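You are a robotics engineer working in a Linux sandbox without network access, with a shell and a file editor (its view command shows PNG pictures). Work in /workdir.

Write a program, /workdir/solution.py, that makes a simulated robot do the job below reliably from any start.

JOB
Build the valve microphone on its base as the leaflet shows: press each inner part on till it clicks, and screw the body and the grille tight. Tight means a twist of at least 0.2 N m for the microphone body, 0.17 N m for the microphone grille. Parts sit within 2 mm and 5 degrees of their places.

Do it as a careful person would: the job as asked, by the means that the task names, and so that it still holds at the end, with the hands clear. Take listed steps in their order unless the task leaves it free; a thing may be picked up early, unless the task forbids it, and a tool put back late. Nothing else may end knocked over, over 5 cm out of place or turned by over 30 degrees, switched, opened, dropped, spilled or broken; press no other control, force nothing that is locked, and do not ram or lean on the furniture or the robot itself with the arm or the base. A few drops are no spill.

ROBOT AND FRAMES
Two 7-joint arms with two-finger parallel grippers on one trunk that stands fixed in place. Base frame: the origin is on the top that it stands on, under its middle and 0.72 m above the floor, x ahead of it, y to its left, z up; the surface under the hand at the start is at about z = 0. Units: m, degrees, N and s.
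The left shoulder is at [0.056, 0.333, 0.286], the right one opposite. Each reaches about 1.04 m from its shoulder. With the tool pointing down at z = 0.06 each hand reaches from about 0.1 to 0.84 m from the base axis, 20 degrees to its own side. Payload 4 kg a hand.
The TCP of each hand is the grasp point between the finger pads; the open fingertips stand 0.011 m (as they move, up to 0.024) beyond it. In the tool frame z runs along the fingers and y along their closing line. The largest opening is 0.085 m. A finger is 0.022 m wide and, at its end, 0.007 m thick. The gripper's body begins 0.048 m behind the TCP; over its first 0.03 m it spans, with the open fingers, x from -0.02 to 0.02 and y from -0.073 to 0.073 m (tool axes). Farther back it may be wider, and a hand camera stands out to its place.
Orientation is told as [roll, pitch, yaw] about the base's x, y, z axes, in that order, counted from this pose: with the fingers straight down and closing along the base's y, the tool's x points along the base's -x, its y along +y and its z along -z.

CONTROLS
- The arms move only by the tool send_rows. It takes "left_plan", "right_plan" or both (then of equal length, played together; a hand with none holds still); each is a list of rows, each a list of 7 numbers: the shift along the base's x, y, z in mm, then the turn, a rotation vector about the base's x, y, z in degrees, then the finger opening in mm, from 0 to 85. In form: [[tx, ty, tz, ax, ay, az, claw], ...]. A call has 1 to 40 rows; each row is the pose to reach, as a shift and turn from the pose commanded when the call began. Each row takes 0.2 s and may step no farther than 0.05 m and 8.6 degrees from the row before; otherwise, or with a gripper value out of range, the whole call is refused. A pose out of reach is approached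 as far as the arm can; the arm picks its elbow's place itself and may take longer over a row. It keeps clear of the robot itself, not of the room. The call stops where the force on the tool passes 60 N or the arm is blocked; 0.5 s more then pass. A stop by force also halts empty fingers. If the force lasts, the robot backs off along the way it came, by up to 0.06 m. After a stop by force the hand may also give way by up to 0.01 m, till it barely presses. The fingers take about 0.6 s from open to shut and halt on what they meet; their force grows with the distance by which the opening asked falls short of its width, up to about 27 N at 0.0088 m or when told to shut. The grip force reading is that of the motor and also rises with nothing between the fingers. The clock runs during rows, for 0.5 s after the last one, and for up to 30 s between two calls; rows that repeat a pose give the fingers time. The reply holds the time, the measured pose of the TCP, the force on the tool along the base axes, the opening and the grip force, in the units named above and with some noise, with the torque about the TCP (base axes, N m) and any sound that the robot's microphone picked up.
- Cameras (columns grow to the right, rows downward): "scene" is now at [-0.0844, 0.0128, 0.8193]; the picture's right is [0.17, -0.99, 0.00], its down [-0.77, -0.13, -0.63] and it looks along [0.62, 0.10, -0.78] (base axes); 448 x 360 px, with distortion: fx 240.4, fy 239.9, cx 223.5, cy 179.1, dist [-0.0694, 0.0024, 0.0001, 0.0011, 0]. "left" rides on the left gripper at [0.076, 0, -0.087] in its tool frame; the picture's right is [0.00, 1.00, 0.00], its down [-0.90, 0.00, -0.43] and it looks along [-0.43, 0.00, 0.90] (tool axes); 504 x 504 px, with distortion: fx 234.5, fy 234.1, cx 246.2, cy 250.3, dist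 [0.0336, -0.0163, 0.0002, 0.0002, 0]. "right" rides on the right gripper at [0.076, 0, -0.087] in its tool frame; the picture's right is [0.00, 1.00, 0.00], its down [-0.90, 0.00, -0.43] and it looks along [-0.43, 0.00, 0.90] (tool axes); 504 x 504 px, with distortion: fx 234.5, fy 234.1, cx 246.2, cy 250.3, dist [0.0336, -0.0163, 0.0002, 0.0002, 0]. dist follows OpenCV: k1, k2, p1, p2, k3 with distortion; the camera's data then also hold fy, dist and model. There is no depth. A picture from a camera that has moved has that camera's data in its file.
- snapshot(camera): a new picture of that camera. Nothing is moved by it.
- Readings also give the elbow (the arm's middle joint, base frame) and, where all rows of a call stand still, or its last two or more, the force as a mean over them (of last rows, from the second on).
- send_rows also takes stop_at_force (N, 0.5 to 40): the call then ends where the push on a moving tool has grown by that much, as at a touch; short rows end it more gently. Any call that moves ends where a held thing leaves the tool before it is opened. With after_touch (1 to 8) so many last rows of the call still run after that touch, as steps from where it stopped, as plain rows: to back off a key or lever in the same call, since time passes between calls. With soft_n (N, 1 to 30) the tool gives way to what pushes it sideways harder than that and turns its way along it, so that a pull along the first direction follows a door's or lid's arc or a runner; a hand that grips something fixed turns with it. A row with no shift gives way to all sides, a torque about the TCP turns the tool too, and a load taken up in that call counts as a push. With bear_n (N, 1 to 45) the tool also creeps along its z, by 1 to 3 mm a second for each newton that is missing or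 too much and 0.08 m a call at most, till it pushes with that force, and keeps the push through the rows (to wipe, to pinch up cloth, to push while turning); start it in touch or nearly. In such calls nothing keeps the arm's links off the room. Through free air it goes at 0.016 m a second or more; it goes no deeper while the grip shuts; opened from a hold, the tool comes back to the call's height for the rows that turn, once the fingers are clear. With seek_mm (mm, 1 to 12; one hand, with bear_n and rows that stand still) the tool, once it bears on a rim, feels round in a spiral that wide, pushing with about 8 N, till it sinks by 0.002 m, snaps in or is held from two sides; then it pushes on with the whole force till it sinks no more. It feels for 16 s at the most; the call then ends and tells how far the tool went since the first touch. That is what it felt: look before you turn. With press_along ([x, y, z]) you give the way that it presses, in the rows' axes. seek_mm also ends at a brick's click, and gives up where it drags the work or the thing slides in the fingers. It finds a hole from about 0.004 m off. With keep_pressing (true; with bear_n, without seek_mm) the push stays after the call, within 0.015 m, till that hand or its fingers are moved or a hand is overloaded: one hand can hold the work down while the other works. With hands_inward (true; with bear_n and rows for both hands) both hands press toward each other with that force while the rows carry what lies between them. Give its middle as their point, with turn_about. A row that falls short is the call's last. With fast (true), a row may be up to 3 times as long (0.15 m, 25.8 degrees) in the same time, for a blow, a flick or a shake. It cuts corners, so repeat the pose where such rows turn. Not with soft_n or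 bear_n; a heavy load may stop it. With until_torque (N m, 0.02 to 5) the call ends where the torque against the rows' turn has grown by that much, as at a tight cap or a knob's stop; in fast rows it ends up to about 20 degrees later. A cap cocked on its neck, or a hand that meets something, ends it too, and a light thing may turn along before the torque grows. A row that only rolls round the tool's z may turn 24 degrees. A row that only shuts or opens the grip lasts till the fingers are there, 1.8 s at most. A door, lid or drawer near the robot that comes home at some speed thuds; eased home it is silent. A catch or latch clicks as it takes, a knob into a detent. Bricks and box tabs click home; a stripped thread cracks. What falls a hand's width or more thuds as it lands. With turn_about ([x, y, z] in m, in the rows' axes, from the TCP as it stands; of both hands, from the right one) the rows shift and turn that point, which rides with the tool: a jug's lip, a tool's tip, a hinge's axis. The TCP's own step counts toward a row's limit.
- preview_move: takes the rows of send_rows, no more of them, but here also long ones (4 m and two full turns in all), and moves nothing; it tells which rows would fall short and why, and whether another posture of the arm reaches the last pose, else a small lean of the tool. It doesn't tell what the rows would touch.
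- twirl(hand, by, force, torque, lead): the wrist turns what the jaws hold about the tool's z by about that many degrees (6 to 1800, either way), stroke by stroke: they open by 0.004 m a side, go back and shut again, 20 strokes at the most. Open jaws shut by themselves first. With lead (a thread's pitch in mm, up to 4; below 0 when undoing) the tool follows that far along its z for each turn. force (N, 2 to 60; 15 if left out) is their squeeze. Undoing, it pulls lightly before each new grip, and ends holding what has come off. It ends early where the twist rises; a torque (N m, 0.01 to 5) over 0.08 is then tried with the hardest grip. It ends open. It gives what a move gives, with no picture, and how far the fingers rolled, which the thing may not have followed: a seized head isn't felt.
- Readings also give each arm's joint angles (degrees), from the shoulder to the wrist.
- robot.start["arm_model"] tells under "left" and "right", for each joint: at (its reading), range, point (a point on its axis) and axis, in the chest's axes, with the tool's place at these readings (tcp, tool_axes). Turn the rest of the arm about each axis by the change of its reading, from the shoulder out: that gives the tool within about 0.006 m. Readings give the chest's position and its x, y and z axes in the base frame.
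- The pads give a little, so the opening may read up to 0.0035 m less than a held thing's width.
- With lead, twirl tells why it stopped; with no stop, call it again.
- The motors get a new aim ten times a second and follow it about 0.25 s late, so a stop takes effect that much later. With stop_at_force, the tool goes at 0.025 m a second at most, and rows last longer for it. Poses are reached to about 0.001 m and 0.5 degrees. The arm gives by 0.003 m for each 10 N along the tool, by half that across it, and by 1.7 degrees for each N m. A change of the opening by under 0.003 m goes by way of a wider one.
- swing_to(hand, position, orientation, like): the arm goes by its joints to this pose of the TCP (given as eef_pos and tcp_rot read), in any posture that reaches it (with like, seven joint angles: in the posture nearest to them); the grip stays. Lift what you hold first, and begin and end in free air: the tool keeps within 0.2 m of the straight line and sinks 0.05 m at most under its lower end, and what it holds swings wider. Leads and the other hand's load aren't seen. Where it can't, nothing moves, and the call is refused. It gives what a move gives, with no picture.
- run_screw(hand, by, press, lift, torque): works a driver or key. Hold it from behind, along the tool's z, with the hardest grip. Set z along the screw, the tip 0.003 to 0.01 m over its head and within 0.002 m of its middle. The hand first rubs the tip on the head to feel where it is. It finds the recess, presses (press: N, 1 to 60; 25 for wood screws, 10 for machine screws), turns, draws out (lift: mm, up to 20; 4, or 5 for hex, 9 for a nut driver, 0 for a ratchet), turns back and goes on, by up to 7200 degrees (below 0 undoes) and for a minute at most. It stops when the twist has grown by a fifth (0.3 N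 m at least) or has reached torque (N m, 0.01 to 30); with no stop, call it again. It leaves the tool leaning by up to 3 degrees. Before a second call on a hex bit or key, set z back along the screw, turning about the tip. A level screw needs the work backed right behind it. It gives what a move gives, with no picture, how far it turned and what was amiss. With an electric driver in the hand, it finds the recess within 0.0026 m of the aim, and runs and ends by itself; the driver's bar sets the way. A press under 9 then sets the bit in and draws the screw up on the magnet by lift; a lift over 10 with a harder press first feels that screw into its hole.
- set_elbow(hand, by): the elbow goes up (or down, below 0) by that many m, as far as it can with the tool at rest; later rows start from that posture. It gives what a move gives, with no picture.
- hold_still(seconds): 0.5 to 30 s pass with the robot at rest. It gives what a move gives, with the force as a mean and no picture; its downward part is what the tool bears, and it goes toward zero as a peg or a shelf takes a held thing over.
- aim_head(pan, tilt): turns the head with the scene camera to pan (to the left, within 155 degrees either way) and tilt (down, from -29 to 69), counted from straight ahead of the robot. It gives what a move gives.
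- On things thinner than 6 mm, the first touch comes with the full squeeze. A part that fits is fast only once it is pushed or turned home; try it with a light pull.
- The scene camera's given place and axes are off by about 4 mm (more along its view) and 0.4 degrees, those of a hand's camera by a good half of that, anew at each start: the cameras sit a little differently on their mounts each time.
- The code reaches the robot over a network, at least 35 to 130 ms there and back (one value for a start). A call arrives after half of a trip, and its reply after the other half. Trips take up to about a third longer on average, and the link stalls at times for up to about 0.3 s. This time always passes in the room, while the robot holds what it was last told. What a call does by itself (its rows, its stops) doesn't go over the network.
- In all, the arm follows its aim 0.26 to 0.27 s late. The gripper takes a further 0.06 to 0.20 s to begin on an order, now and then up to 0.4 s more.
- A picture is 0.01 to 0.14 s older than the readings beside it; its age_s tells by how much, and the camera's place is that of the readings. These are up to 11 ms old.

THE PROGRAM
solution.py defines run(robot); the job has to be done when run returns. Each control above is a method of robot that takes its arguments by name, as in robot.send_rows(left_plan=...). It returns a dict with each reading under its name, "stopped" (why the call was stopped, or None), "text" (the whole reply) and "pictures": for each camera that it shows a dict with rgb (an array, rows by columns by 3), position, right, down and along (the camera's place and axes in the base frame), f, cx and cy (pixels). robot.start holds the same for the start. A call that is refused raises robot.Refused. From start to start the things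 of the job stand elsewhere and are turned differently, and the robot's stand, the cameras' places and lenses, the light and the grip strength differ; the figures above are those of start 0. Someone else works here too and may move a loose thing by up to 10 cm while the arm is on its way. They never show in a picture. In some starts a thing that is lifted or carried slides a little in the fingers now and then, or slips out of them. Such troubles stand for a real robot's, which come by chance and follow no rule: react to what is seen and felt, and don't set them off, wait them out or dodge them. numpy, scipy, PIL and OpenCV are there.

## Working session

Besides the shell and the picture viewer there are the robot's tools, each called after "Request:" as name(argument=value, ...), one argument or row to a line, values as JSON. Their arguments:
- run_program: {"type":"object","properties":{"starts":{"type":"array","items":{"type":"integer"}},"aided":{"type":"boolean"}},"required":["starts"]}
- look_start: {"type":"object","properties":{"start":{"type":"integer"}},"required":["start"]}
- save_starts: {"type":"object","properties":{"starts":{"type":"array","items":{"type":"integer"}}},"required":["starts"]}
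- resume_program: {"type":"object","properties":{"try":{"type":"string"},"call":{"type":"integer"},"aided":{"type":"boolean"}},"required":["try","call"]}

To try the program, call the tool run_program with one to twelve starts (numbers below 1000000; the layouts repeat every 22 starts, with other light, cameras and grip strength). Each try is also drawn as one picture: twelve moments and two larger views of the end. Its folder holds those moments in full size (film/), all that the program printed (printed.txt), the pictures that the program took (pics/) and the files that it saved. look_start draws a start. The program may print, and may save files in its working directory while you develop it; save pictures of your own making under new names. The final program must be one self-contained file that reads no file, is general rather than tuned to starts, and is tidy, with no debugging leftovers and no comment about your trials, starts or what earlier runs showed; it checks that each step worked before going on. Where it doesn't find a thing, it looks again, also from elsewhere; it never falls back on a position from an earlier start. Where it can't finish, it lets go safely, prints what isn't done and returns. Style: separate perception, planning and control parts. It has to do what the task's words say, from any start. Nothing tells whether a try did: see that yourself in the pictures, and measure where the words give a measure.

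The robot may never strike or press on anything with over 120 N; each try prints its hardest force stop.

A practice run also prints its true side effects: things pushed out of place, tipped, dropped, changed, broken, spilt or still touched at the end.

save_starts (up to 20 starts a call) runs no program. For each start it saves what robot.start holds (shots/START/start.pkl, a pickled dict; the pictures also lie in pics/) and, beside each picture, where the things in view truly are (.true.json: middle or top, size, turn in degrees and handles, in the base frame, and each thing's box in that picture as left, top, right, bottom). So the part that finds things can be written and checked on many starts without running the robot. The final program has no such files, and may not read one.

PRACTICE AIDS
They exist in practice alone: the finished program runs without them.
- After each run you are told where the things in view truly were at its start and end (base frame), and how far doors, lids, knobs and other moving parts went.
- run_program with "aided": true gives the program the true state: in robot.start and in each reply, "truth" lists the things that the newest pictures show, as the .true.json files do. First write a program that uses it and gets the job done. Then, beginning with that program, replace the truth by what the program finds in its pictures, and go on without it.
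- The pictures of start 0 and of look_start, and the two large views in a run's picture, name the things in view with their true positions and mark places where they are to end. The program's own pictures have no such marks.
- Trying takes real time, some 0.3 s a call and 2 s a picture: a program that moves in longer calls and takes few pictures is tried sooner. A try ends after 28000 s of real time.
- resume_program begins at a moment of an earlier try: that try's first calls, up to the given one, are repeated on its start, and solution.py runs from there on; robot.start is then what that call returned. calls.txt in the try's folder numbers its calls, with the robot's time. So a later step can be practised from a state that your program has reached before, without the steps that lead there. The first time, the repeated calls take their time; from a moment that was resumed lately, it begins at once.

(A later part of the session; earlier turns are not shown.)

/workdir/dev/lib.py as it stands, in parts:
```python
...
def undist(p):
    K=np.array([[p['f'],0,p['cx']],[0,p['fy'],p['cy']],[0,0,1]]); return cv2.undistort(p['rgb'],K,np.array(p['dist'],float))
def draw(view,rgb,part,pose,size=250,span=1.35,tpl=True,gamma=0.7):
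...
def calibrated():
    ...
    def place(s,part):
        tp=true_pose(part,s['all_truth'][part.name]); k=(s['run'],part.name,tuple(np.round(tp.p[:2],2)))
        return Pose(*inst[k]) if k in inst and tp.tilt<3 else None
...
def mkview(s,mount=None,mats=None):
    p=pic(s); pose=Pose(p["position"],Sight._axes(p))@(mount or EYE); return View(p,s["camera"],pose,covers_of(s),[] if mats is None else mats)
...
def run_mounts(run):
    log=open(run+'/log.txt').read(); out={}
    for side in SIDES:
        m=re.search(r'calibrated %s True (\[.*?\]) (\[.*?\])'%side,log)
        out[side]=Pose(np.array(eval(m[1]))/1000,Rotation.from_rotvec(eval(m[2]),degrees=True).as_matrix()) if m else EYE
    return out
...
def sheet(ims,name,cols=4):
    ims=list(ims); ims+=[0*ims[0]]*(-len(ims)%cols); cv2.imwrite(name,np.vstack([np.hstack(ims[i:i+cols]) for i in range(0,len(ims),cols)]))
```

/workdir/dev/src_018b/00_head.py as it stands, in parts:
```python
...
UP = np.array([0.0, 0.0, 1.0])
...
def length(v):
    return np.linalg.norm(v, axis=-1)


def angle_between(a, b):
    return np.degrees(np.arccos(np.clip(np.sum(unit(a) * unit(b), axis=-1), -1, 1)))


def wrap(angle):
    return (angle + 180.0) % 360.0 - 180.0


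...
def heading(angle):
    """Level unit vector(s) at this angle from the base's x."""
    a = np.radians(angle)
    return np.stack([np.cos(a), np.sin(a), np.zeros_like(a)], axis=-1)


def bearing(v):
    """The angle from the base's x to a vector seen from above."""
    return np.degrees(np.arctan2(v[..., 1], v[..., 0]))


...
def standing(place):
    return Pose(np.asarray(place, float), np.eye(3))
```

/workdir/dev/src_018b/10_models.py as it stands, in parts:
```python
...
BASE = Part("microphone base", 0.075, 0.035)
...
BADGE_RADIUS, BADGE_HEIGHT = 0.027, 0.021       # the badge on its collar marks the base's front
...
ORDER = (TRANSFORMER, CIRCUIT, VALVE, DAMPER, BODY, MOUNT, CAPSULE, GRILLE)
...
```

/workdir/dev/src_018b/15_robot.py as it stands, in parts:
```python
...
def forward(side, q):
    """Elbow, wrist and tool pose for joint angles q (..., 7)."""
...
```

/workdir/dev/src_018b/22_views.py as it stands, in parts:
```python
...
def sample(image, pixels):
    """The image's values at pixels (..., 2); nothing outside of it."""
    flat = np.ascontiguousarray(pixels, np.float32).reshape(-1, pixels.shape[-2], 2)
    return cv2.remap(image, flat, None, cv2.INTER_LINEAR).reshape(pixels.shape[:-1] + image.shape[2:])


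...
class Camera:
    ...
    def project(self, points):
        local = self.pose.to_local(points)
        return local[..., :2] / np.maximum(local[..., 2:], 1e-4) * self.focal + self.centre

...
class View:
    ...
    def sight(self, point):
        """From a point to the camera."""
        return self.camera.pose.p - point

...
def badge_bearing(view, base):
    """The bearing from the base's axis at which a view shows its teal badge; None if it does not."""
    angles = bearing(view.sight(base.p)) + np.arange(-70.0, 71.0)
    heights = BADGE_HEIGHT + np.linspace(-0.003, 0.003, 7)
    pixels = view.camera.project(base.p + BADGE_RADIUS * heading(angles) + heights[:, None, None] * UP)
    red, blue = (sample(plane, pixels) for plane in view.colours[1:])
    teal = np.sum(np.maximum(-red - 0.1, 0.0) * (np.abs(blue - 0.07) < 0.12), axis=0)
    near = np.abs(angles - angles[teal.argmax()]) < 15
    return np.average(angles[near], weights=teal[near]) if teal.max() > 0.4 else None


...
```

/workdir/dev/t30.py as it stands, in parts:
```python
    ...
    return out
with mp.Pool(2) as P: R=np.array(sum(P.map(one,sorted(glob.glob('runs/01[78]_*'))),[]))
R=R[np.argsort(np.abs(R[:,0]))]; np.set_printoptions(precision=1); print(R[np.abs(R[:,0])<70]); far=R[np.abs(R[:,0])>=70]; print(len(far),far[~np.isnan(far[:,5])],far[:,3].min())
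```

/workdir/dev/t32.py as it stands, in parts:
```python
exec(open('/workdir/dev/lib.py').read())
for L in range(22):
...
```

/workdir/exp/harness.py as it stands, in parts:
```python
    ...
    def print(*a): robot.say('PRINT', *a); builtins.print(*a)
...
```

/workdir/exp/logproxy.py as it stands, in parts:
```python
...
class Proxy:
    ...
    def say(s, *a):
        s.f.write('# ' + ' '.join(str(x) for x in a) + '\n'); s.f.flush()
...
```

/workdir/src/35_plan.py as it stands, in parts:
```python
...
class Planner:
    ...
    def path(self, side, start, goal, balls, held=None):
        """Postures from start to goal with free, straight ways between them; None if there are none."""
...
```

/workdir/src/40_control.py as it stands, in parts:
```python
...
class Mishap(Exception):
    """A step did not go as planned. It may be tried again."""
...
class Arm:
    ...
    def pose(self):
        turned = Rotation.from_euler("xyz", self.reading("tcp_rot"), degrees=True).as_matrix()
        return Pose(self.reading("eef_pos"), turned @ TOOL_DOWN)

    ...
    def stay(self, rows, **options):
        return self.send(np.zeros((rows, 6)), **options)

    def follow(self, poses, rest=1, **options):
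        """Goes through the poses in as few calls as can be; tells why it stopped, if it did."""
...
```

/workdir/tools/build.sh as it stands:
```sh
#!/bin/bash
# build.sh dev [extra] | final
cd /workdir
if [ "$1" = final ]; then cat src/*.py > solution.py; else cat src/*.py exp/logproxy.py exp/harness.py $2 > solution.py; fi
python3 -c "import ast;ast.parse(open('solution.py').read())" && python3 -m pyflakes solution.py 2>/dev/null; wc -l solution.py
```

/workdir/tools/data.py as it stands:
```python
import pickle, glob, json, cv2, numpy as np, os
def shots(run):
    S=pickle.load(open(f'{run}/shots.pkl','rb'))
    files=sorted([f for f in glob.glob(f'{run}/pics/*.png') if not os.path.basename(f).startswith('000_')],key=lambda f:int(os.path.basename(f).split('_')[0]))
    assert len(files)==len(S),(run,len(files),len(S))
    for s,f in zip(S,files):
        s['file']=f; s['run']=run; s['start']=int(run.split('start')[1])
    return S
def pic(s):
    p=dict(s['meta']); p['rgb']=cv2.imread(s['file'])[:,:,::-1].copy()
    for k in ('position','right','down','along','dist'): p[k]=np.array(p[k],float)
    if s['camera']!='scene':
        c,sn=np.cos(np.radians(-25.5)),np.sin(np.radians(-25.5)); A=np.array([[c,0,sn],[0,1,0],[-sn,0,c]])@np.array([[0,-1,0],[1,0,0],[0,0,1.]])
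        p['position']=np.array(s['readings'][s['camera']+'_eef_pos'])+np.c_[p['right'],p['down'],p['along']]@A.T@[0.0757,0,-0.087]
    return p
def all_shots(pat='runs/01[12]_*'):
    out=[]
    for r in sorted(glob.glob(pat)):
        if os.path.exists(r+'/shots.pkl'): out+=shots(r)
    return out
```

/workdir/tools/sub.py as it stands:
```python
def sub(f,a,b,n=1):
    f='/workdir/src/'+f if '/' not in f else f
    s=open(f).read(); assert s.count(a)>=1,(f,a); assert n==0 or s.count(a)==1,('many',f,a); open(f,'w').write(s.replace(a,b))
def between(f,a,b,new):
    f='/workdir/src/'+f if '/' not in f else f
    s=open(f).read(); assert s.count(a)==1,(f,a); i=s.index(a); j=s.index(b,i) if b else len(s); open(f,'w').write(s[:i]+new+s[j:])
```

```bash
cd /workdir; python3 tools/events.py 'runs/020_*' | cut -c1-260; for r in runs/020_*; do echo $r; sed -n '/====== microphone capsule/,/====== microphone grille/p' $r/log.txt | grep "^#\|snap'\|seek" | grep -v "settle\|=====" | cut -c1-220; done
```

```text
===== runs/020_start138
  24 #   hint capsule 0.6 refuted err=[667.5, -44.2, -10.8] tilt 84/0
  24 #   hint board 0.54 refuted err=[-392.8, -50.7, 11.8] tilt 14/0
  304 # PRINT The microphone is built.
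  304 # cpu 92.7
  tops 0.1 0.5 -0.4 0.1 0.2 0.3 -0.5 -0.4
===== runs/020_start142
  54 # held transformer err=[-0.1, 0.4, 4.4] tilt 0/1
  196 # held damper err=[-0.1, -0.4, -1.3] tilt 0/2
  202 damper 202 t=453.4  l 6x[0.0,0.0,0.0,0.0,0.0,0.0,19.0] {'bear_n': 18,'seek_mm': 4,'press_along': [0.0,0.0,-1.0]} o=0.0292 q=[10,41,-2,79,1,59,4] ['the left tool went since the first touch: [-0.0006,0.0002,-0.001]','heard: snap','stopped in row 6 (left ha
  309 # LOSE grille {'centre': [0.245, 0.099, 0.046], 'yaw': -17.0, 'tilt': 0, 
  413 # PRINT The microphone is built.
  413 # cpu 95.0
  tops 0.0 0.5 -0.2 0.1 0.2 0.1 -0.6 -0.2
===== runs/020_start144
  145 board 145 t=334.9  r 6x[0.0,0.0,0.0,0.0,0.0,0.0,13.0] {'bear_n': 18,'seek_mm': 4,'press_along': [0.0,0.0,-1.0]} o=0.0229 q=[54,28,1,117,-1,34,7] ['the right tool went since the first touch: [-0.0003,-0.0008,-0.0007]','heard: snap','stopped in row 6 (righ
  315 # held capsule err=[-0.5, -0.6, 6.1] tilt 0/1
  368 # PRINT The microphone is built.
  368 # cpu 79.9
  tops 0.2 0.4 -0.3 -0.1 0.2 0.1 -0.5 -0.4
===== runs/020_start147
  28 #   hint board 0.53 refuted err=[30.0, -491.0, 3.1] tilt 17/0
  394 # PRINT The microphone is built.
  394 # cpu 102.8
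  tops 0.2 0.2 -0.1 0.0 0.3 0.2 -0.8 -0.1
===== runs/020_start150
  179 damper 179 t=389.6  l 6x[0.0,0.0,0.0,0.0,0.0,0.0,19.0] {'bear_n': 18,'seek_mm': 4,'press_along': [0.0,0.0,-1.0]} o=0.0292 q=[16,21,-1,117,0,41,-2] ['the left tool went since the first touch: [-0.0009,0.0006,-0.0081]','heard: snap','stopped in row 6 (left
  387 # PRINT The microphone is built.
  387 # cpu 137.0
  tops 0.2 0.5 -0.3 0.0 0.3 0.1 -0.7 0.1
===== runs/020_start157
  26 #   hint capsule 0.58 refuted err=[62.0, 482.0, -9.3] tilt 66/0
  171 # settle valve True [0.91] err=[0.0, 1.9, -0.5] tilt 0/0
  173 # settle valve True [0.85] err=[0.4, 2.2, -0.5] tilt 0/0
  259 # held damper err=[-0.0, -0.7, -1.1] tilt 0/2
  442 # PRINT The microphone is built.
  442 # cpu 112.6
  tops 0.1 0.4 -0.3 0.2 0.2 0.0 -0.6 -0.3
runs/020_start138
# badge from 180 None true -86.0
# badge from 270 -85.58130593949491 true -86.0
# badge from -86 -85.02080044013341 true -86.0
# grasp ('left', 3.6, 0.034, 0.058, 'slant 15', None, 0.0) 0.6s
# held capsule err=[-0.1, -0.5, 0.1] tilt 55/55
254 t=605.0  l 10x[-0.0,0.1,-17.5,0.0,0.0,0.0,24.0] {'stop_at_force': 3.0} p=[0.5964,0.1255,0.1935] r=[0.2,-14.9,95.1] F=[1.3,-0.7,-2.0] M=[-0.02,0.09,-0.01] o=0.0342 q=[27,47,0,57,12,84,55] ['heard: snap','stopped in ro
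# TOP capsule -0.5
runs/020_start142
# badge from 180 None true 83.0
# badge from 270 None true 83.0
# badge from 90 None true 83.0
# badge from 0 None true 83.0
# badge from 225 None true 83.0
# badge from 135 None true 83.0
# badge from 315 None true 83.0
# badge from 45 None true 83.0
# grasp ('left', 6.2, 0.012, 0.036, 'slant 30', None, 0.0) 0.4s
# LOSE grille {'name': 'microphone grille', 'centre': [0.245, 0.099, 0.046], 'size': [0.052, 0.052, 0.074], 'yaw': -17.0, 'tilt': 0, 'foot_top_z': [0.009, 0.084]}
# searched 0.8s missing ['grille'] hints [] unsearched 433
# searched 0.2s missing ['grille'] hints [('grille', 1.19)] unsearched 329
#   hint grille 1.19 FOUND err=[0.1, -0.4, -0.0] tilt 0/0
# searched 0.2s missing [] hints [] unsearched 321
# grasp ('left', 2.8, 0.012, 0.036, 'slant 30', None, 0.0) 0.9s
# held capsule err=[0.4, -0.4, -0.1] tilt 37/37
# badge from 180 None true 83.0
# held capsule err=[0.2, 0.3, 0.1] tilt 30/30
# badge from 270 None true 83.0
# held capsule err=[0.0, 1.0, 0.2] tilt 30/30
# badge from 90 None true 83.0
# held capsule err=[-0.0, 0.4, -1.1] tilt 30/30
# badge from 0 None true 83.0
# held capsule err=[-0.1, 0.4, -0.5] tilt 47/47
# badge from 225 None true 83.0
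# held capsule err=[0.6, 0.0, 0.1] tilt 47/47
# badge from 135 None true 83.0
# held capsule err=[-0.1, 0.1, -0.6] tilt 30/31
# badge from 315 None true 83.0
# held capsule err=[-0.1, 0.3, 0.4] tilt 30/30
# badge from 45 None true 83.0
# held capsule err=[0.0, -0.4, -0.5] tilt 30/31
363 t=852.4  l 10x[0.0,0.5,-17.1,0.0,0.0,0.0,2.0] {'stop_at_force': 3.0} p=[0.5995,0.2231,0.1885] r=[0.0,-30.1,119.9] F=[0.0,-0.6,-1.5] M=[0.12,0.0,-0.02] o=0.0119 q=[21,57,0,44,19,103,39] ['heard: snap','stopped in row 
# TOP capsule -0.6
runs/020_start144
# badge from 180 None true -19.0
# badge from 270 None true -19.0
# badge from 90 None true -19.0
# badge from 0 -18.758662528530397 true -19.0
# badge from -19 -19.571041968621493 true -19.0
# grasp ('left', 1.2, 0.012, 0.036, 'slant 0', None, 0.0) 0.2s
# held capsule err=[-0.5, -0.6, 6.1] tilt 0/1
320 t=753.6  l 11x[0.0,1.1,-18.0,0.0,0.0,0.0,2.0] {'stop_at_force': 3.0} p=[0.2856,-0.0231,0.1975] r=[0.2,0.5,70.5] F=[0.5,-3.1,-1.4] M=[-0.15,0.1,-0.01] o=0.0124 q=[57,21,0,101,-1,57,53] ['heard: snap','stopped in row 5
# TOP capsule -0.5
runs/020_start147
# badge from 180 None true 8.0
# badge from 270 None true 8.0
# badge from 90 None true 8.0
# badge from 0 7.320909066656495 true 8.0
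# badge from 7 7.40004315068927 true 8.0
# grasp ('left', 3.3, 0.034, 0.058, 'slant 0', None, 0.0) 2.0s
# held capsule err=[1.0, -0.4, -0.1] tilt 0/0
347 t=829.0  l 10x[-0.8,0.1,-16.4,0.0,0.0,0.0,24.0] {'stop_at_force': 3.0} p=[0.0875,-0.1854,0.1858] r=[0.1,0.1,7.5] F=[-1.0,-0.7,-1.7] M=[0.05,-0.01,-0.02] o=0.0337 q=[88,34,1,82,-1,64,86] ['heard: snap','stopped in row
# TOP capsule -0.8
runs/020_start150
# badge from 180 None true -107.0
# badge from 270 -106.90738395498228 true -107.0
# badge from -107 -107.56964396387437 true -107.0
# grasp ('right', 0.8, 0.012, 0.036, 'slant 0', None, 0.0) 0.2s
# held capsule err=[0.3, -0.2, -0.2] tilt 0/0
337 t=789.7  r 10x[-0.2,-1.0,-17.5,0.0,0.0,0.0,2.0] {'stop_at_force': 3.0} p=[0.4094,0.2278,0.1905] r=[0.1,0.1,162.6] F=[-0.7,0.1,-0.9] M=[-0.02,-0.03,0.02] o=0.0118 q=[58,55,1,40,0,85,-75] ['heard: snap','stopped in row
# TOP capsule -0.7
runs/020_start157
# badge from 180 None true -66.0
# badge from 270 -65.96336178488264 true -66.0
# badge from -66 -66.9814443886257 true -66.0
# grasp ('left', 6.6, 0.034, 0.058, 'slant 15', None, 0.0) 2.2s
# held capsule err=[0.2, -0.3, -0.1] tilt 36/36
395 t=908.0  l 10x[-0.2,0.2,-17.1,0.0,0.0,0.0,24.0] {'stop_at_force': 3.0} p=[0.1934,0.1167,0.192] r=[-0.2,-15.0,113.0] F=[-0.2,-0.8,-3.0] M=[-0.01,-0.08,0.02] o=0.034 q=[57,13,-4,118,3,64,5] ['heard: snap','stopped in r
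# TOP capsule -0.6
```

```bash
cd /workdir; cat > dev/t35.py <<'EOF'
exec(open('/workdir/dev/lib.py').read())
run=sys.argv[1]; M=run_mounts(run); ims=[]
for s in shots(run):
    if s['tag']!='badge' or len(ims)>=8: continue
    t=s['all_truth'][BASE.name]; b=standing(np.array(t['centre'])*[1,1,0]); v=mkview(s,M[s['camera']]); d=v.sight(b.p+0.021*UP)
    im=draw(v,undist(pic(s)),BASE,b,300,0.7,tpl=False); cv2.putText(im,'az%.0f sl%.0f d%.2f'%(wrap(bearing(d)-t['yaw']+90),angle_between(d,UP),length(d)),(2,14),0,0.5,(0,255,255)); ims.append(im)
    angles=t['yaw']-90+np.arange(-20.,21,4); px=v.camera.project(b.p+BADGE_RADIUS*heading(angles)+(BADGE_HEIGHT+np.linspace(-.003,.003,7))[:,None,None]*UP)
    print((sample(v.colours[1],px).min(axis=0)*100).round())
sheet(ims,'view/badge2.png',4)
EOF
python3 dev/t35.py runs/020_start142
```

```text
[11. 11. 10.  9.  8.  7.  6.  6.  6.  6.  8.]
[ 9.  9. 10. 10. 10. 10. 10. 10. 10. 10. 10.]
[  9.   8.   8.  -0. -16. -19.  -7.   5.   8.   6.   6.]
[6. 6. 6. 4. 3. 3. 3. 5. 5. 5. 7.]
[ 9.  9.  9. 10. 10. 10.  9.  9.  9.  9.  9.]
[  5.   3.   2.  -1.  -6. -13. -15.  -6.   6.   8.   6.]
[7. 7. 7. 8. 8. 9. 9. 9. 8. 9. 9.]
[ 6.  7.  4. -6. -9. -3.  3.  3.  6.  6.  7.]
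```

View /workdir/view/badge2.png

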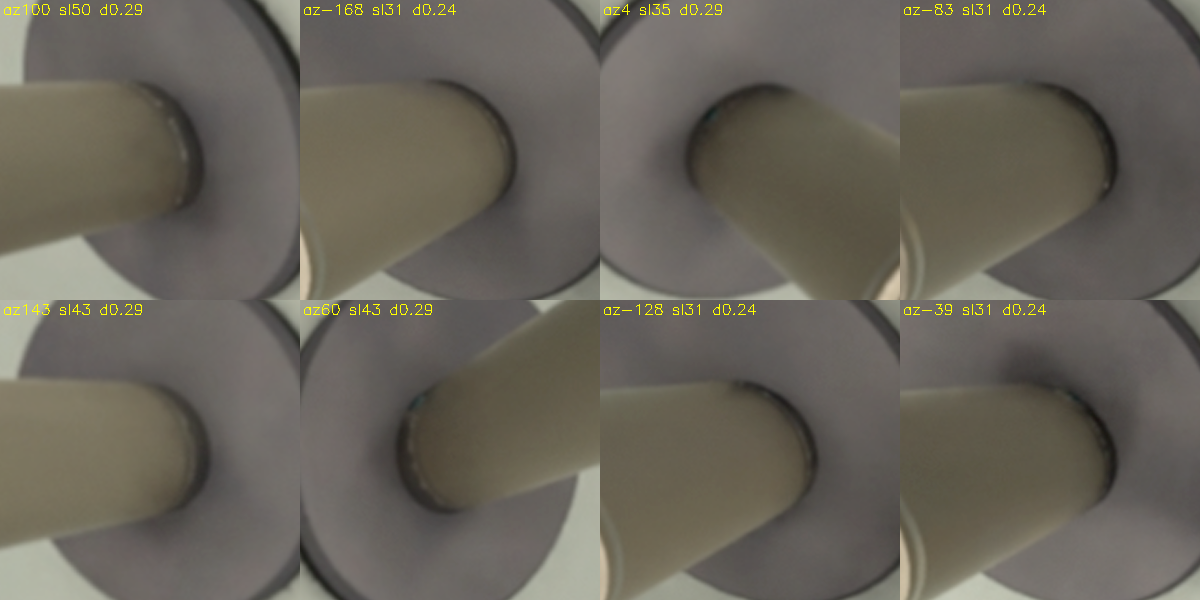

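```bash
cd /workdir; python3 - <<'EOF'
import sys; sys.path.insert(0,'tools')
from sub import *
sub('22_views.py','np.sum(np.maximum(-red - 0.1, 0.0) * (np.abs(blue - 0.07) < 0.12), axis=0)','np.max(np.maximum(-red, 0.0) * (np.abs(blue - 0.07) < 0.12), axis=0)')
sub('22_views.py','if teal.max() > 0.4 else None','if teal.max() > 0.07 else None')
s=open('dev/t30.py').read().replace("runs/01[78]_*'))","runs/01[78]_*')+glob.glob('runs/020_*'))").replace("33<sl","24<sl")
open('dev/t30.py','w').write(s)
EOF
time python3 dev/t30.py
```

```text
[[ -3.   47.6  30.1 118.    0.4  -0.6   1. ]
 [ -3.1  35.1  29.6  95.8   0.6  -0.8   1. ]
 [  3.4  55.4  29.7 116.5   0.4  -0.6   1. ]
 [  3.6  34.9  29.5 110.6   0.5   2.    1. ]
 [ -3.8  29.2  24.6  91.9   0.9  -0.6   1. ]
 [ -3.9  29.2  24.6  91.1   1.   -0.5   1. ]
 [  4.   63.2  31.5 104.1   1.4  -0.8   0.3]
 [  4.   34.8  29.5 103.8   1.1   0.6   1. ]
 [  5.9  43.6  24.7 110.2   0.3  -0.6   1. ]
 [ -8.   29.7  24.5 113.9   0.6   0.2   1. ]
 [ -8.   29.7  24.5 113.3   0.6   0.9   1. ]
 [ -8.4  33.7  26.1 114.7   0.3  -0.5   1. ]
 [ 10.1  43.   32.6  64.2   1.6   0.9   1. ]
 [ 10.2  43.   32.6  63.4   1.6   0.8   1. ]
 [-12.   53.8  30.  106.5   1.5  -0.2   0. ]
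 [ 17.8  49.   24.6 107.7   0.5   0.1   1. ]
 [-18.3  29.9  24.5 107.2   0.6  -0.2   1. ]
 [ 18.3  29.4  24.6 102.9   1.2   0.2   1. ]
 [-19.6  46.5  30.3 101.4   0.7  -1.9   1. ]
 [ 19.7  35.2  29.1 108.6   0.7   0.7   1. ]
 [ 20.3  34.9  29.1 107.9   0.   -0.5   1. ]
 [ 27.   39.5  27.3  96.5   1.2   2.7   1. ]
 [ 32.9  24.7  18.1 106.3   0.1  -0.1   1. ]
 [-33.3  41.5  25.8  92.2   0.4   1.1   1. ]
 [-34.   45.   32.3  99.2   1.3  -0.1   1. ]
 [-34.3  55.6  32.7  91.5   2.2   0.2   1. ]
 [-34.3  46.9  27.7 106.4   1.   -1.5   1. ]
 [ 34.4  27.8  29.9 133.2   0.6   nan   1. ]
 [-35.   39.1  30.6 106.9   0.1  -1.    1. ]
 [-36.1  25.2  17.5 111.2   0.7  -1.4   1. ]
 [ 36.7  26.3  29.4 132.5   0.9  -0.4   1. ]
 [ 37.2  51.2  31.6 119.3   1.5   1.4   1. ]
 [-37.7  41.2  28.7  97.9   0.2  -0.5   0. ]
 [ 37.8  32.1  28.3 111.1   1.    0.8   1. ]
 [-38.   38.6  30.5 103.    0.2   0.2   0.9]
 [-38.6  29.5  24.6 111.4   1.1   0.8   1. ]
 [-38.7  29.4  24.6 110.7   1.1  -1.3   1. ]
 [ 40.5  26.8  26.7 126.1   0.5  -0.6   1. ]
 [ 41.9  29.8  27.4 122.8   0.9   nan   1. ]
 [ 47.   41.7  30.5 124.7   0.9   1.5   1. ]
 [-48.5  58.4  30.9 102.1   1.4  -1.4   1. ]
 [ 49.4  50.9  30.3  99.3   1.3   3.2   0.7]
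 [-50.8  36.6  26.7 113.7   1.3  -1.3   1. ]
 [-51.5  33.8  28.7 118.2   1.1  -2.1   1. ]
 [ 52.   41.7  30.7 103.7   1.1   3.4   0.7]
 [ 52.5  25.8  17.5 110.5   0.9   5.    1. ]
 [ 53.3  52.6  33.1 117.4   1.7   0.7   1. ]
 [ 53.5  27.1  29.3 131.2   0.7   nan   1. ]
 [ 54.2  27.6  29.4 128.3   0.9  -0.6   1. ]
 [-54.4  60.6  29.   93.6   0.1  -3.6   1. ]
 [-54.4  40.4  24.4 115.    0.3  -2.3   1. ]
 [ 54.8  29.7  25.2 130.4   1.    nan   1. ]
 [-57.4  32.6  31.4 100.2   0.4   nan   1. ]
 [ 59.8  43.1  29.6 112.2   1.4   2.3   1. ]
 [ 59.8  43.1  29.7 111.2   1.4   2.8   1. ]
 [-61.   29.2  24.5 108.    1.2  -3.1   1. ]
 [ 61.7  52.6  33.1 119.5   0.8   nan   1. ]
 [ 62.   24.2  18.4 106.6   1.1   nan   1. ]
 [-63.7  37.   31.3 112.8   0.1  -3.6   1. ]
 [-64.3  34.3  31.2  99.9   1.1   nan   1. ]
 [ 65.2  25.8  17.5 111.6   0.5   nan   1. ]
 [-65.5  49.5  33.5 107.4   1.1   nan   1. ]
 [-66.1  24.2  18.2 109.    0.5   nan   1. ]
 [-67.3  26.2  17.6 110.5   1.1   nan   1. ]
 [-67.9  41.1  31.7 113.8   1.2  -5.5   1. ]
 [-68.   24.1  18.1 104.    0.9   nan   1. ]
 [ 69.1  37.3  27.4 114.7   0.3   nan   1. ]
 [ 69.4  37.5  27.4 115.7   0.8   nan   1. ]]
87 [] 73.99547578438475
real	1m3.451s
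user	1m58.296s
sys	0m3.144s
```

```bash
cd /workdir; for r in runs/01[5-8]_* runs/020_*; do n=$(grep -n "slipped" $r/log.txt | head -1 | cut -d: -f1); if [ -n "$n" ]; then echo "== $r"; sed -n "$((n-4)),$((n+1))p" $r/log.txt | cut -c1-260; tail -n +$n $r/log.txt | grep "FOUND\|^# grasp" | head -2 | cut -c1-150; fi; done
```

```text
== runs/017_start105
46 t=169.8  l 6x[7.2,-2.5,-14.9,0.0,0.0,0.0,54.0] {'stop_at_force': 3.0} p=[0.9107,0.1826,0.04] r=[0.0,29.9,165.3] F=[-0.3,0.1,0.3] M=[0.0,-0.03,-0.02] o=0.0545 q=[9,75,0,30,-4,45,8] 
47 t=171.5  l 3x[0.0,0.0,0.0,0.0,0.0,0.0,20.0]  p=[0.9115,0.1829,0.0416] r=[0.0,29.9,165.3] F=[1.5,1.1,0.2] M=[0.06,0.01,0.0] o=0.0302 q=[9,75,0,30,-4,45,8] 
48 t=172.9  l 4x[0.0,0.0,30.0,0.0,0.0,0.0,20.0]  p=[0.9101,0.1826,0.0713] r=[0.0,29.9,165.3] F=[0.7,0.4,-1.4] M=[-0.01,0.0,0.01] o=0.0302 q=[9,73,0,30,-4,48,8] 
49 t=178.0 swing_to l   p=[0.7867,0.1151,0.2303] r=[-11.6,27.7,89.5] F=[0.2,0.3,0.3] M=[0.01,-0.01,-0.01] o=0.0204 q=[6,58,-1,34,-26,74,86] ['heard: thud','stopped (left hand): the held thing left the tool']
# PRINT Trying again: the output transformer slipped out of the fingers.
# LOSE transformer {'name': 'output transformer', 'centre': [0.916, 0.182, 0.026], 'size': [0.03, 0.03, 0.033], 'yaw': -14.0, 'tilt': 0, 'foot_top_z': [0.009, 0.042]}
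#   hint transformer 1.13 FOUND err=[0.2, -1.3, -0.5] tilt 0/0
# grasp ('left', 0.1, 0.03, 0.054, 'slant 0', None) 0.0s
== runs/017_start108
56 t=190.3  l 5x[3.9,0.7,-11.6,0.0,0.0,0.0,54.0] {'stop_at_force': 3.0} p=[0.634,0.1248,0.0394] r=[-9.3,17.2,152.1] F=[-0.4,-0.2,0.2] M=[-0.04,0.0,-0.03] o=0.0544 q=[25,47,3,92,16,24,-11] 
57 t=191.9  l 3x[0.0,0.0,0.0,0.0,0.0,0.0,20.0]  p=[0.6339,0.1248,0.0395] r=[-9.3,17.2,152.1] F=[-0.2,0.1,0.2] M=[-0.01,0.02,0.02] o=0.0297 q=[25,47,3,92,16,24,-11] 
58 t=193.2  l 4x[0.0,0.0,30.0,0.0,0.0,0.0,20.0]  p=[0.6346,0.1237,0.0705] r=[-9.3,17.2,152.1] F=[-0.7,-0.4,-0.7] M=[0.02,0.0,0.02] o=0.0297 q=[25,44,2,91,15,28,-10] 
59 t=195.3 swing_to l   p=[0.7555,0.1417,0.2017] r=[5.0,29.3,174.7] F=[0.0,-0.9,0.1] M=[-0.01,-0.03,0.0] o=0.0208 q=[15,42,0,72,0,36,-8] ['stopped (left hand): the held thing left the tool']
# PRINT Trying again: the output transformer slipped out of the fingers.
# LOSE transformer {'name': 'output transformer', 'centre': [0.642, 0.124, 0.02], 'size': [0.03, 0.03, 0.033], 'yaw': -13.0, 'tilt': 20, 'foot_top_z': [-0.001, 0.042]}
#   hint transformer 1.13 FOUND err=[-0.2, 0.6, -0.5] tilt 0/0
# grasp ('left', 0.1, 0.03, 0.054, 'slant 0', None) 0.1s
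== runs/017_start114
217 t=479.2  l 3x[0.0,0.0,0.0,0.0,0.0,0.0,42.0]  p=[0.6834,0.2646,0.0973] r=[0.2,0.2,150.1] F=[0.0,-0.1,0.9] M=[-0.01,-0.02,0.01] o=0.0517 q=[5,54,-2,60,1,66,23] 
218 t=480.6  l 4x[0.0,0.0,30.0,0.0,0.0,0.0,42.0]  p=[0.6834,0.265,0.1274] r=[0.2,0.1,150.2] F=[0.1,1.2,-0.9] M=[0.05,-0.01,0.0] o=0.0517 q=[5,52,-2,58,1,70,23] 
219 t=482.8 swing_to l   p=[0.6831,-0.0306,0.3799] r=[-8.4,28.7,132.6] F=[0.1,-0.2,-1.7] M=[0.04,0.05,0.02] o=0.0517 q=[30,37,-1,48,0,65,15] 
220 t=484.4 swing_to l   p=[0.5201,-0.0236,0.2316] r=[-0.3,1.9,135.0] F=[-0.5,-0.1,0.1] M=[0.02,0.01,-0.02] o=0.0424 q=[37,39,-2,64,1,75,7] ['stopped (left hand): the held thing left the tool']
# PRINT Trying again: the microphone body slipped out of the fingers.
# LOSE body {'name': 'microphone body', 'centre': [0.684, 0.264, 0.066], 'size': [0.052, 0.052, 0.113], 'yaw': -41.0, 'tilt': 0, 'foot_top_z': [0.009, 0.122]}
#   hint body 0.9 FOUND err=[0.4, -0.0, -0.2] tilt 89/90
# grasp ('left', 6.1, 0.052, 0.076, 'slant 90', [0.66, 0.45, 0.0]) 0.8s
== runs/018_start115
268 t=652.9  l 3x[0.0,0.0,0.0,0.0,0.0,0.0,9.0]  p=[0.5357,0.2064,0.0382] r=[-0.1,0.0,-135.1] F=[-0.9,-0.2,0.5] M=[0.0,0.0,0.0] o=0.0189 q=[15,44,1,96,-1,40,-59] 
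269 t=654.4  l 4x[0.0,0.0,30.0,0.0,0.0,0.0,9.0]  p=[0.5356,0.2058,0.0678] r=[-0.1,0.0,-135.1] F=[0.2,-0.2,0.2] M=[0.01,-0.01,0.02] o=0.0189 q=[15,41,1,96,-1,44,-59] 
270 t=657.0 swing_to l   p=[0.4847,0.216,0.1999] r=[0.1,-0.3,-166.5] F=[-0.8,-0.2,-0.9] M=[0.0,0.03,0.02] o=0.0189 q=[14,24,-1,97,0,59,-28] 
271 t=659.9 swing_to l   p=[0.4735,0.1164,0.2403] r=[0.1,0.1,150.0] F=[0.7,0.1,0.9] M=[-0.01,0.01,0.0] o=0.01 q=[27,24,-1,88,0,68,3] ['heard: thud','stopped (left hand): the held thing left the tool']
# PRINT Trying again: the capsule mount slipped out of the fingers.
# LOSE mount {'name': 'capsule mount', 'centre': [0.535, 0.206, 0.011], 'size': [0.041, 0.041, 0.021], 'yaw': -13.0, 'tilt': 0, 'foot_top_z': [0.0, 0.021]}
#   hint mount 1.05 FOUND err=[0.7, 1.2, -0.5] tilt 0/0
# grasp ('left', 0.4, 0.019, 0.043, 'slant 0', None, 0.0) 0.1s
== runs/018_start116
303 t=727.2  r 7x[-4.0,-6.5,-22.4,0.0,0.0,0.0,36.0] {'stop_at_force': 3.0} p=[0.3588,0.1473,0.034] r=[-0.4,-20.1,-120.3] F=[-0.4,0.0,0.1] M=[0.02,0.04,0.02] o=0.0363 q=[58,66,0,49,0,85,2] 
304 t=728.8  r 3x[0.0,0.0,0.0,0.0,0.0,0.0,2.0]  p=[0.3589,0.1473,0.0339] r=[-0.4,-20.1,-120.3] F=[-0.1,0.8,-1.1] M=[0.0,0.05,0.01] o=0.0141 q=[58,66,0,49,0,85,2] 
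305 t=730.2  r 4x[0.0,0.0,30.0,0.0,0.0,0.0,2.0]  p=[0.3587,0.1474,0.0634] r=[-0.4,-20.1,-120.3] F=[-0.1,-0.3,-0.1] M=[-0.01,0.03,0.0] o=0.0141 q=[58,64,0,48,0,88,2] 
306 t=733.2 swing_to r   p=[0.419,0.2902,0.2783] r=[0.7,27.7,-118.8] F=[-0.4,0.3,0.2] M=[-0.01,0.01,0.01] o=0.0011 q=[59,39,-2,62,2,51,0] ['heard: thud','stopped (right hand): the held thing left the tool']
# PRINT Trying again: the microphone capsule slipped out of the fingers.
# LOSE capsule {'name': 'microphone capsule', 'centre': [0.36, 0.15, 0.024], 'size': [0.034, 0.014, 0.048], 'yaw': -120.0, 'tilt': 0, 'foot_top_z': [0.0, 0.048]}
#   hint capsule 1.08 FOUND err=[-0.4, -0.2, 0.0] tilt 90/92
# grasp ('right', 7.3, 0.034, 0.058, 'slant 85', [0.41, 0.19, 0.0], 55.0) 0.1s
```

```bash
cd /workdir; cat > exp/x_drop.py <<'EOF'
CAP = 3000
def _tweak(job):
    """Practice only: lets go of some parts in mid-carry, to exercise the recovery."""
    rng = np.random.default_rng(int(job.rig.readings['pictures']['scene']['rgb'][::9, ::9].sum()))
    todo = set(rng.choice(8, 4, replace=False).tolist())
    for arm in job.arms.values():
        def travel(path, arm=arm, orig=arm.travel):
            if arm.part is None or ORDER.index(arm.part) not in todo: return orig(path)
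            todo.remove(ORDER.index(arm.part))
            k = int(rng.integers(0, min(2, len(path) - 1))); d = path[k + 1] - path[k]; f = rng.uniform(0.25, 0.8)
            orig(list(path[:k + 1]) + [path[k] + f * d])
            part, claw = arm.part, arm.claw; arm.part = None; arm.claw = min(claw + 0.02, 0.085)
            job.rig.robot.say('TESTDROP', part.name, np.round(arm.pose.p, 3).tolist())
            g = min(0.2, 14 / np.abs(d).max())
            arm.follow(forward(arm.side, np.linspace(path[k] + f * d, path[k] + (f + g) * d, 6)[1:])[2])
            arm.part, arm.claw = part, claw
            arm.stay(4)
            raise Mishap('test drop failed')
        arm.travel = travel
EOF
tools/build.sh dev exp/x_drop.py; python3 dev/smoke.py | tail -2
```

```text
2236 solution.py
# cpu 7.3
```

Request:
run_program(
  starts=[154,155,156,158,159,162,163,165],
  aided=true,
)

```text
start 154: the simulator could not run this start; take another

start 155: the program ran to its end; ended at 460 s after 174 calls; force stops 0; side effects: vmic transformer on the floor; picture: runs/021_start155/film.png
truly, at the start (base frame, m): microphone base middle [0.489, 0.2, 0.018], turned 112.0 degrees; output transformer middle [0.667, 0.131, 0.017], turned -173.0 degrees; round circuit board middle [0.748, 0.176, 0.019], turned -156.0 degrees; microphone valve middle [0.799, 0.278, 0.027], turned 128.0 degrees; valve damper middle [0.944, 0.135, 0.008], turned -37.0 degrees; microphone body middle [0.394, 0.049, 0.057], turned -35.0 degrees; capsule mount middle [0.264, 0.019, 0.011], turned -77.0 degrees; microphone capsule middle [0.31, 0.19, 0.024], turned -113.0 degrees; microphone grille middle [0.201, 0.281, 0.037], turned 111.0 degrees; microphone shell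 board middle [0.219, 0.126, 0.01], turned 180.0 degrees; microphone leaflet middle [0.609, -0.194, 0.133], turned 179.0 degrees
truly, at the end (base frame, m): microphone base middle [0.489, 0.2, 0.018], turned 112.0 degrees; round circuit board middle [0.748, 0.176, 0.019], turned -156.0 degrees; microphone valve middle [0.799, 0.278, 0.027], turned 128.0 degrees; valve damper middle [0.944, 0.135, 0.008], turned -37.0 degrees; microphone body middle [0.394, 0.049, 0.057], turned -35.0 degrees; capsule mount middle [0.264, 0.019, 0.011], turned -77.0 degrees; microphone capsule middle [0.31, 0.19, 0.024], turned -113.0 degrees; microphone grille middle [0.201, 0.281, 0.037], turned 111.0 degrees
Trying again: the output transformer slipped out of the fingers.
Giving up: the output transformer is not to be found.
Not mounted: output transformer, round circuit board, microphone valve, valve damper, microphone body, capsule mount, microphone capsule, microphone grille.

start 156: the program ran to its end; ended at 909 s after 373 calls; force stops 0; side effects: none; picture: runs/021_start156/film.png
truly, at the start (base frame, m): microphone base middle [0.575, -0.097, 0.018], turned -174.0 degrees; output transformer middle [0.457, -0.514, 0.017], turned 119.0 degrees; round circuit board middle [0.453, -0.415, 0.019], turned -72.0 degrees; microphone valve middle [0.456, -0.25, 0.027], turned -173.0 degrees; valve damper middle [0.386, -0.416, 0.012], turned -110.0 degrees; microphone body middle [0.349, 0.029, 0.057], turned 134.0 degrees; capsule mount middle [0.46, 0.152, 0.02], turned -10.0 degrees; microphone capsule middle [0.341, 0.255, 0.024], turned 56.0 degrees; microphone grille middle [0.595, 0.158, 0.037], turned -87.0 degrees; microphone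 shell board middle [0.48, 0.23, 0.01], turned 90.0 degrees; microphone leaflet middle [0.178, -0.045, 0.133], turned 86.0 degrees; microphone insides board middle [0.48, -0.39, 0.009], turned 90.0 degrees
truly, at the end (base frame, m): microphone base middle [0.575, -0.097, 0.018], turned -174.0 degrees; round circuit board middle [0.575, -0.097, 0.062], turned -42.0 degrees; valve damper middle [0.575, -0.097, 0.114], turned -69.0 degrees; microphone body middle [0.349, 0.029, 0.057], turned 134.0 degrees; capsule mount middle [0.46, 0.152, 0.02], turned -10.0 degrees; microphone capsule middle [0.341, 0.255, 0.024], turned 56.0 degrees; microphone grille middle [0.595, 0.158, 0.037], turned -87.0 degrees
Trying again: the valve damper slipped out of the fingers.
Giving up: the microphone body is not to be found.
Not mounted: microphone body, capsule mount, microphone capsule, microphone grille.

start 158: the program ran to its end; ended at 1090 s after 412 calls; force stops 0; side effects: vmic tube on the floor; picture: runs/021_start158/film.png
truly, at the start (base frame, m): microphone base middle [0.509, -0.021, 0.018], turned 67.0 degrees; output transformer middle [0.276, -0.249, 0.02], turned -29.0 degrees; round circuit board middle [0.12, -0.141, 0.014], turned 47.0 degrees; microphone valve middle [0.331, -0.225, 0.027], turned -24.0 degrees; valve damper middle [0.402, 0.086, 0.008], turned -63.0 degrees; microphone body middle [0.684, 0.264, 0.066], turned -41.0 degrees; capsule mount middle [0.699, 0.182, 0.02], turned -58.0 degrees; microphone capsule middle [0.461, 0.201, 0.024], turned -28.0 degrees; microphone grille middle [0.538, 0.165, 0.037], turned 148.0 degrees; microphone leaflet middle [0.224, 0.207, 0.133], turned 44.0 degrees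; microphone shell board middle [0.692, 0.263, 0.01], turned 27.0 degrees; microphone insides board middle [0.239, -0.15, 0.009], turned 44.0 degrees
truly, at the end (base frame, m): microphone base middle [0.509, -0.021, 0.018], turned 67.0 degrees; round circuit board middle [0.509, -0.021, 0.062], turned 24.0 degrees; valve damper middle [0.509, -0.021, 0.114], turned -78.0 degrees; microphone body middle [1.053, -0.329, -0.663], turned -169.0 degrees; capsule mount middle [0.699, 0.182, 0.02], turned -58.0 degrees; microphone capsule middle [0.461, 0.201, 0.024], turned -28.0 degrees; microphone grille middle [0.538, 0.165, 0.037], turned 148.0 degrees
Trying again: the output transformer slipped out of the fingers.
Trying again: the microphone valve slipped out of the fingers.
Trying again: the microphone body slipped out of the fingers.
Giving up: the microphone body is not to be found.
While clearing up: the left arm has no free way.
Not mounted: microphone body, capsule mount, microphone capsule, microphone grille.

start 159: the program ran to its end; ended at 1130 s after 345 calls; force stops 0; side effects: none; picture: runs/021_start159/film.png
truly, at the start (base frame, m): microphone base middle [0.473, 0.116, 0.018], turned 177.0 degrees; output transformer middle [0.272, -0.142, 0.026], turned -62.0 degrees; round circuit board middle [0.371, 0.005, 0.01], turned 123.0 degrees; microphone valve middle [0.298, 0.079, 0.027], turned -143.0 degrees; valve damper middle [0.482, -0.206, 0.008], turned 127.0 degrees; microphone body middle [0.8, 0.233, 0.057], turned -20.0 degrees; capsule mount middle [0.794, 0.377, 0.015], turned 31.0 degrees; microphone capsule middle [0.675, 0.129, 0.024], turned 92.0 degrees; microphone grille middle [0.627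, 0.204, 0.037], turned 66.0 degrees; microphone shell board middle [0.703, 0.324, 0.01], turned 47.0 degrees; microphone insides board middle [0.246, -0.147, 0.009], turned 37.0 degrees; microphone leaflet middle [0.279, 0.283, 0.133], turned 51.0 degrees
truly, at the end (base frame, m): microphone base middle [0.473, 0.116, 0.018], turned 177.0 degrees; output transformer middle [0.473, 0.116, 0.042], turned 93.0 degrees; round circuit board middle [0.473, 0.116, 0.062], turned 153.0 degrees; microphone valve middle [0.422, 0.086, 0.025], turned -79.0 degrees; valve damper middle [0.482, -0.206, 0.008], turned 127.0 degrees; microphone body middle [0.8, 0.233, 0.057], turned -20.0 degrees; capsule mount middle [0.794, 0.377, 0.015], turned 31.0 degrees; microphone capsule middle [0.675, 0.129, 0.024], turned 92.0 degrees; microphone grille middle [0.627, 0.204, 0.037], turned 66.0 degrees
Trying again: the output transformer slipped out of the fingers.
Trying again: the microphone valve slipped out of the fingers.
Giving up: the microphone valve is not to be found.
Not mounted: microphone valve, valve damper, microphone body, capsule mount, microphone capsule, microphone grille.

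start 162: the program ran to its end; ended at 1275 s after 538 calls; force stops 0; side effects: none; picture: runs/021_start162/film.png
truly, at the start (base frame, m): microphone base middle [0.425, 0.048, 0.018], turned -16.0 degrees; output transformer middle [0.801, 0.119, 0.026], turned 58.0 degrees; round circuit board middle [0.708, 0.023, 0.01], turned 61.0 degrees; microphone valve middle [0.513, 0.243, 0.027], turned 14.0 degrees; valve damper middle [0.864, 0.141, 0.017], turned -33.0 degrees; microphone body middle [0.476, 0.314, 0.057], turned 148.0 degrees; capsule mount middle [0.24, 0.28, 0.011], turned 102.0 degrees; microphone capsule middle [0.268, -0.002, 0.024], turned -139.0 degrees; microphone grille middle [0.431, 0.216, 0.037], turned -33.0 degrees; microphone leaflet middle [0.603, -0.197, 0.133], turned 178.0 degrees; microphone shell board middle [0.201, 0.124, 0.01], turned 175.0 degrees
truly, at the end (base frame, m): microphone base middle [0.425, 0.048, 0.018], turned -16.0 degrees; microphone body middle [0.425, 0.048, 0.082], turned 122.0 degrees; capsule mount middle [0.425, 0.048, 0.143], turned 118.0 degrees; microphone capsule middle [0.425, 0.048, 0.169], turned 164.0 degrees; microphone grille middle [0.508, 0.143, 0.026], turned -41.0 degrees
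Trying again: the output transformer slipped out of the fingers.
Trying again: the round circuit board slipped out of the fingers.
Trying again: the microphone body slipped out of the fingers.
Trying again: the microphone grille slipped out of the fingers.
Giving up: the microphone grille is not to be found.
Not mounted: microphone grille.

start 163: the program ran to its end; ended at 276 s after 88 calls; force stops 0; side effects: none; picture: runs/021_start163/film.png
truly, at the start (base frame, m): microphone base middle [0.605, 0.202, 0.018], turned -176.0 degrees; output transformer middle [0.657, 0.06, 0.017], turned -62.0 degrees; round circuit board middle [0.728, 0.342, 0.01], turned -112.0 degrees; microphone valve middle [0.724, 0.089, 0.01], turned -92.0 degrees; valve damper middle [0.825, 0.275, 0.008], turned 179.0 degrees; microphone body middle [0.438, 0.114, 0.057], turned -156.0 degrees; capsule mount middle [0.365, 0.034, 0.011], turned -77.0 degrees; microphone capsule middle [0.525, 0.094, 0.024], turned -149.0 degrees; microphone grille middle [0.482, 0.012, 0.037], turned -66.0 degrees; microphone leaflet middle [0.564, -0.17, 0.133], turned -172.0 degrees; microphone shell board middle [0.254, 0.208, 0.01], turned 167.0 degrees
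truly, at the end (base frame, m): microphone base middle [0.605, 0.202, 0.018], turned -176.0 degrees; output transformer middle [0.46, 0.148, 0.015], turned 58.0 degrees; round circuit board middle [0.728, 0.342, 0.01], turned -112.0 degrees; microphone valve middle [0.724, 0.089, 0.01], turned -92.0 degrees; valve damper middle [0.825, 0.275, 0.008], turned 179.0 degrees; microphone body middle [0.437, 0.113, 0.057], turned -156.0 degrees; capsule mount middle [0.365, 0.034, 0.011], turned -77.0 degrees; microphone capsule middle [0.525, 0.094, 0.024], turned -149.0 degrees; microphone grille middle [0.482, 0.012, 0.037], turned -66.0 degrees
Trying again: the output transformer slipped out of the fingers.
Trying again: no hand can take the output transformer.
Trying again: no hand can take the output transformer.
Trying again: no hand can take the output transformer.
Trying again: no hand can take the output transformer.
Trying again: no hand can take the output transformer.
Giving up: the output transformer could not be mounted.
Not mounted: output transformer, round circuit board, microphone valve, valve damper, microphone body, capsule mount, microphone capsule, microphone grille.

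start 165: the program ran to its end; ended at 2127 s after 952 calls; force stops 0; side effects: none; picture: runs/021_start165/film.png
truly, at the start (base frame, m): microphone base middle [0.43, -0.058, 0.018], turned 87.0 degrees; output transformer middle [0.408, -0.363, 0.026], turned 61.0 degrees; round circuit board middle [0.613, -0.188, 0.01], turned -164.0 degrees; microphone valve middle [0.362, -0.184, 0.027], turned 63.0 degrees; valve damper middle [0.437, -0.232, 0.008], turned 127.0 degrees; microphone body middle [0.645, 0.281, 0.057], turned -126.0 degrees; capsule mount middle [0.389, 0.302, 0.02], turned 59.0 degrees; microphone capsule middle [0.647, 0.106, 0.024], turned -26.0 degrees; microphone grille middle [0.684, 0.002, 0.037], turned 110.0 degrees; microphone shell board middle [0.464, 0.246, 0.01], turned 89.0 degrees; microphone leaflet middle [0.185, 0.003, 0.133], turned 87.0 degrees; microphone insides board middle [0.481, -0.409, 0.009], turned 92.0 degrees
truly, at the end (base frame, m): microphone base middle [0.43, -0.058, 0.018], turned 87.0 degrees; output transformer middle [0.43, -0.058, 0.042], turned 108.0 degrees; round circuit board middle [0.572, -0.179, 0.01], turned -128.0 degrees; microphone valve middle [0.362, -0.184, 0.027], turned 63.0 degrees; valve damper middle [0.437, -0.232, 0.008], turned 127.0 degrees; microphone body middle [0.645, 0.281, 0.057], turned -126.0 degrees; capsule mount middle [0.389, 0.302, 0.02], turned 59.0 degrees; microphone capsule middle [0.647, 0.106, 0.024], turned -26.0 degrees; microphone grille middle [0.684, 0.002, 0.037], turned 110.0 degrees
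Trying again: the round circuit board slipped out of the fingers.
Trying again: the round circuit board did not click.
Trying again: the round circuit board could not be taken ready for mounting.
Trying again: the round circuit board could not be taken ready for mounting.
Trying again: the round circuit board slipped out of the fingers.
Trying again: the round circuit board did not click.
Giving up: the round circuit board could not be mounted.
Not mounted: round circuit board, microphone valve, valve damper, microphone body, capsule mount, microphone capsule, microphone grille.
```

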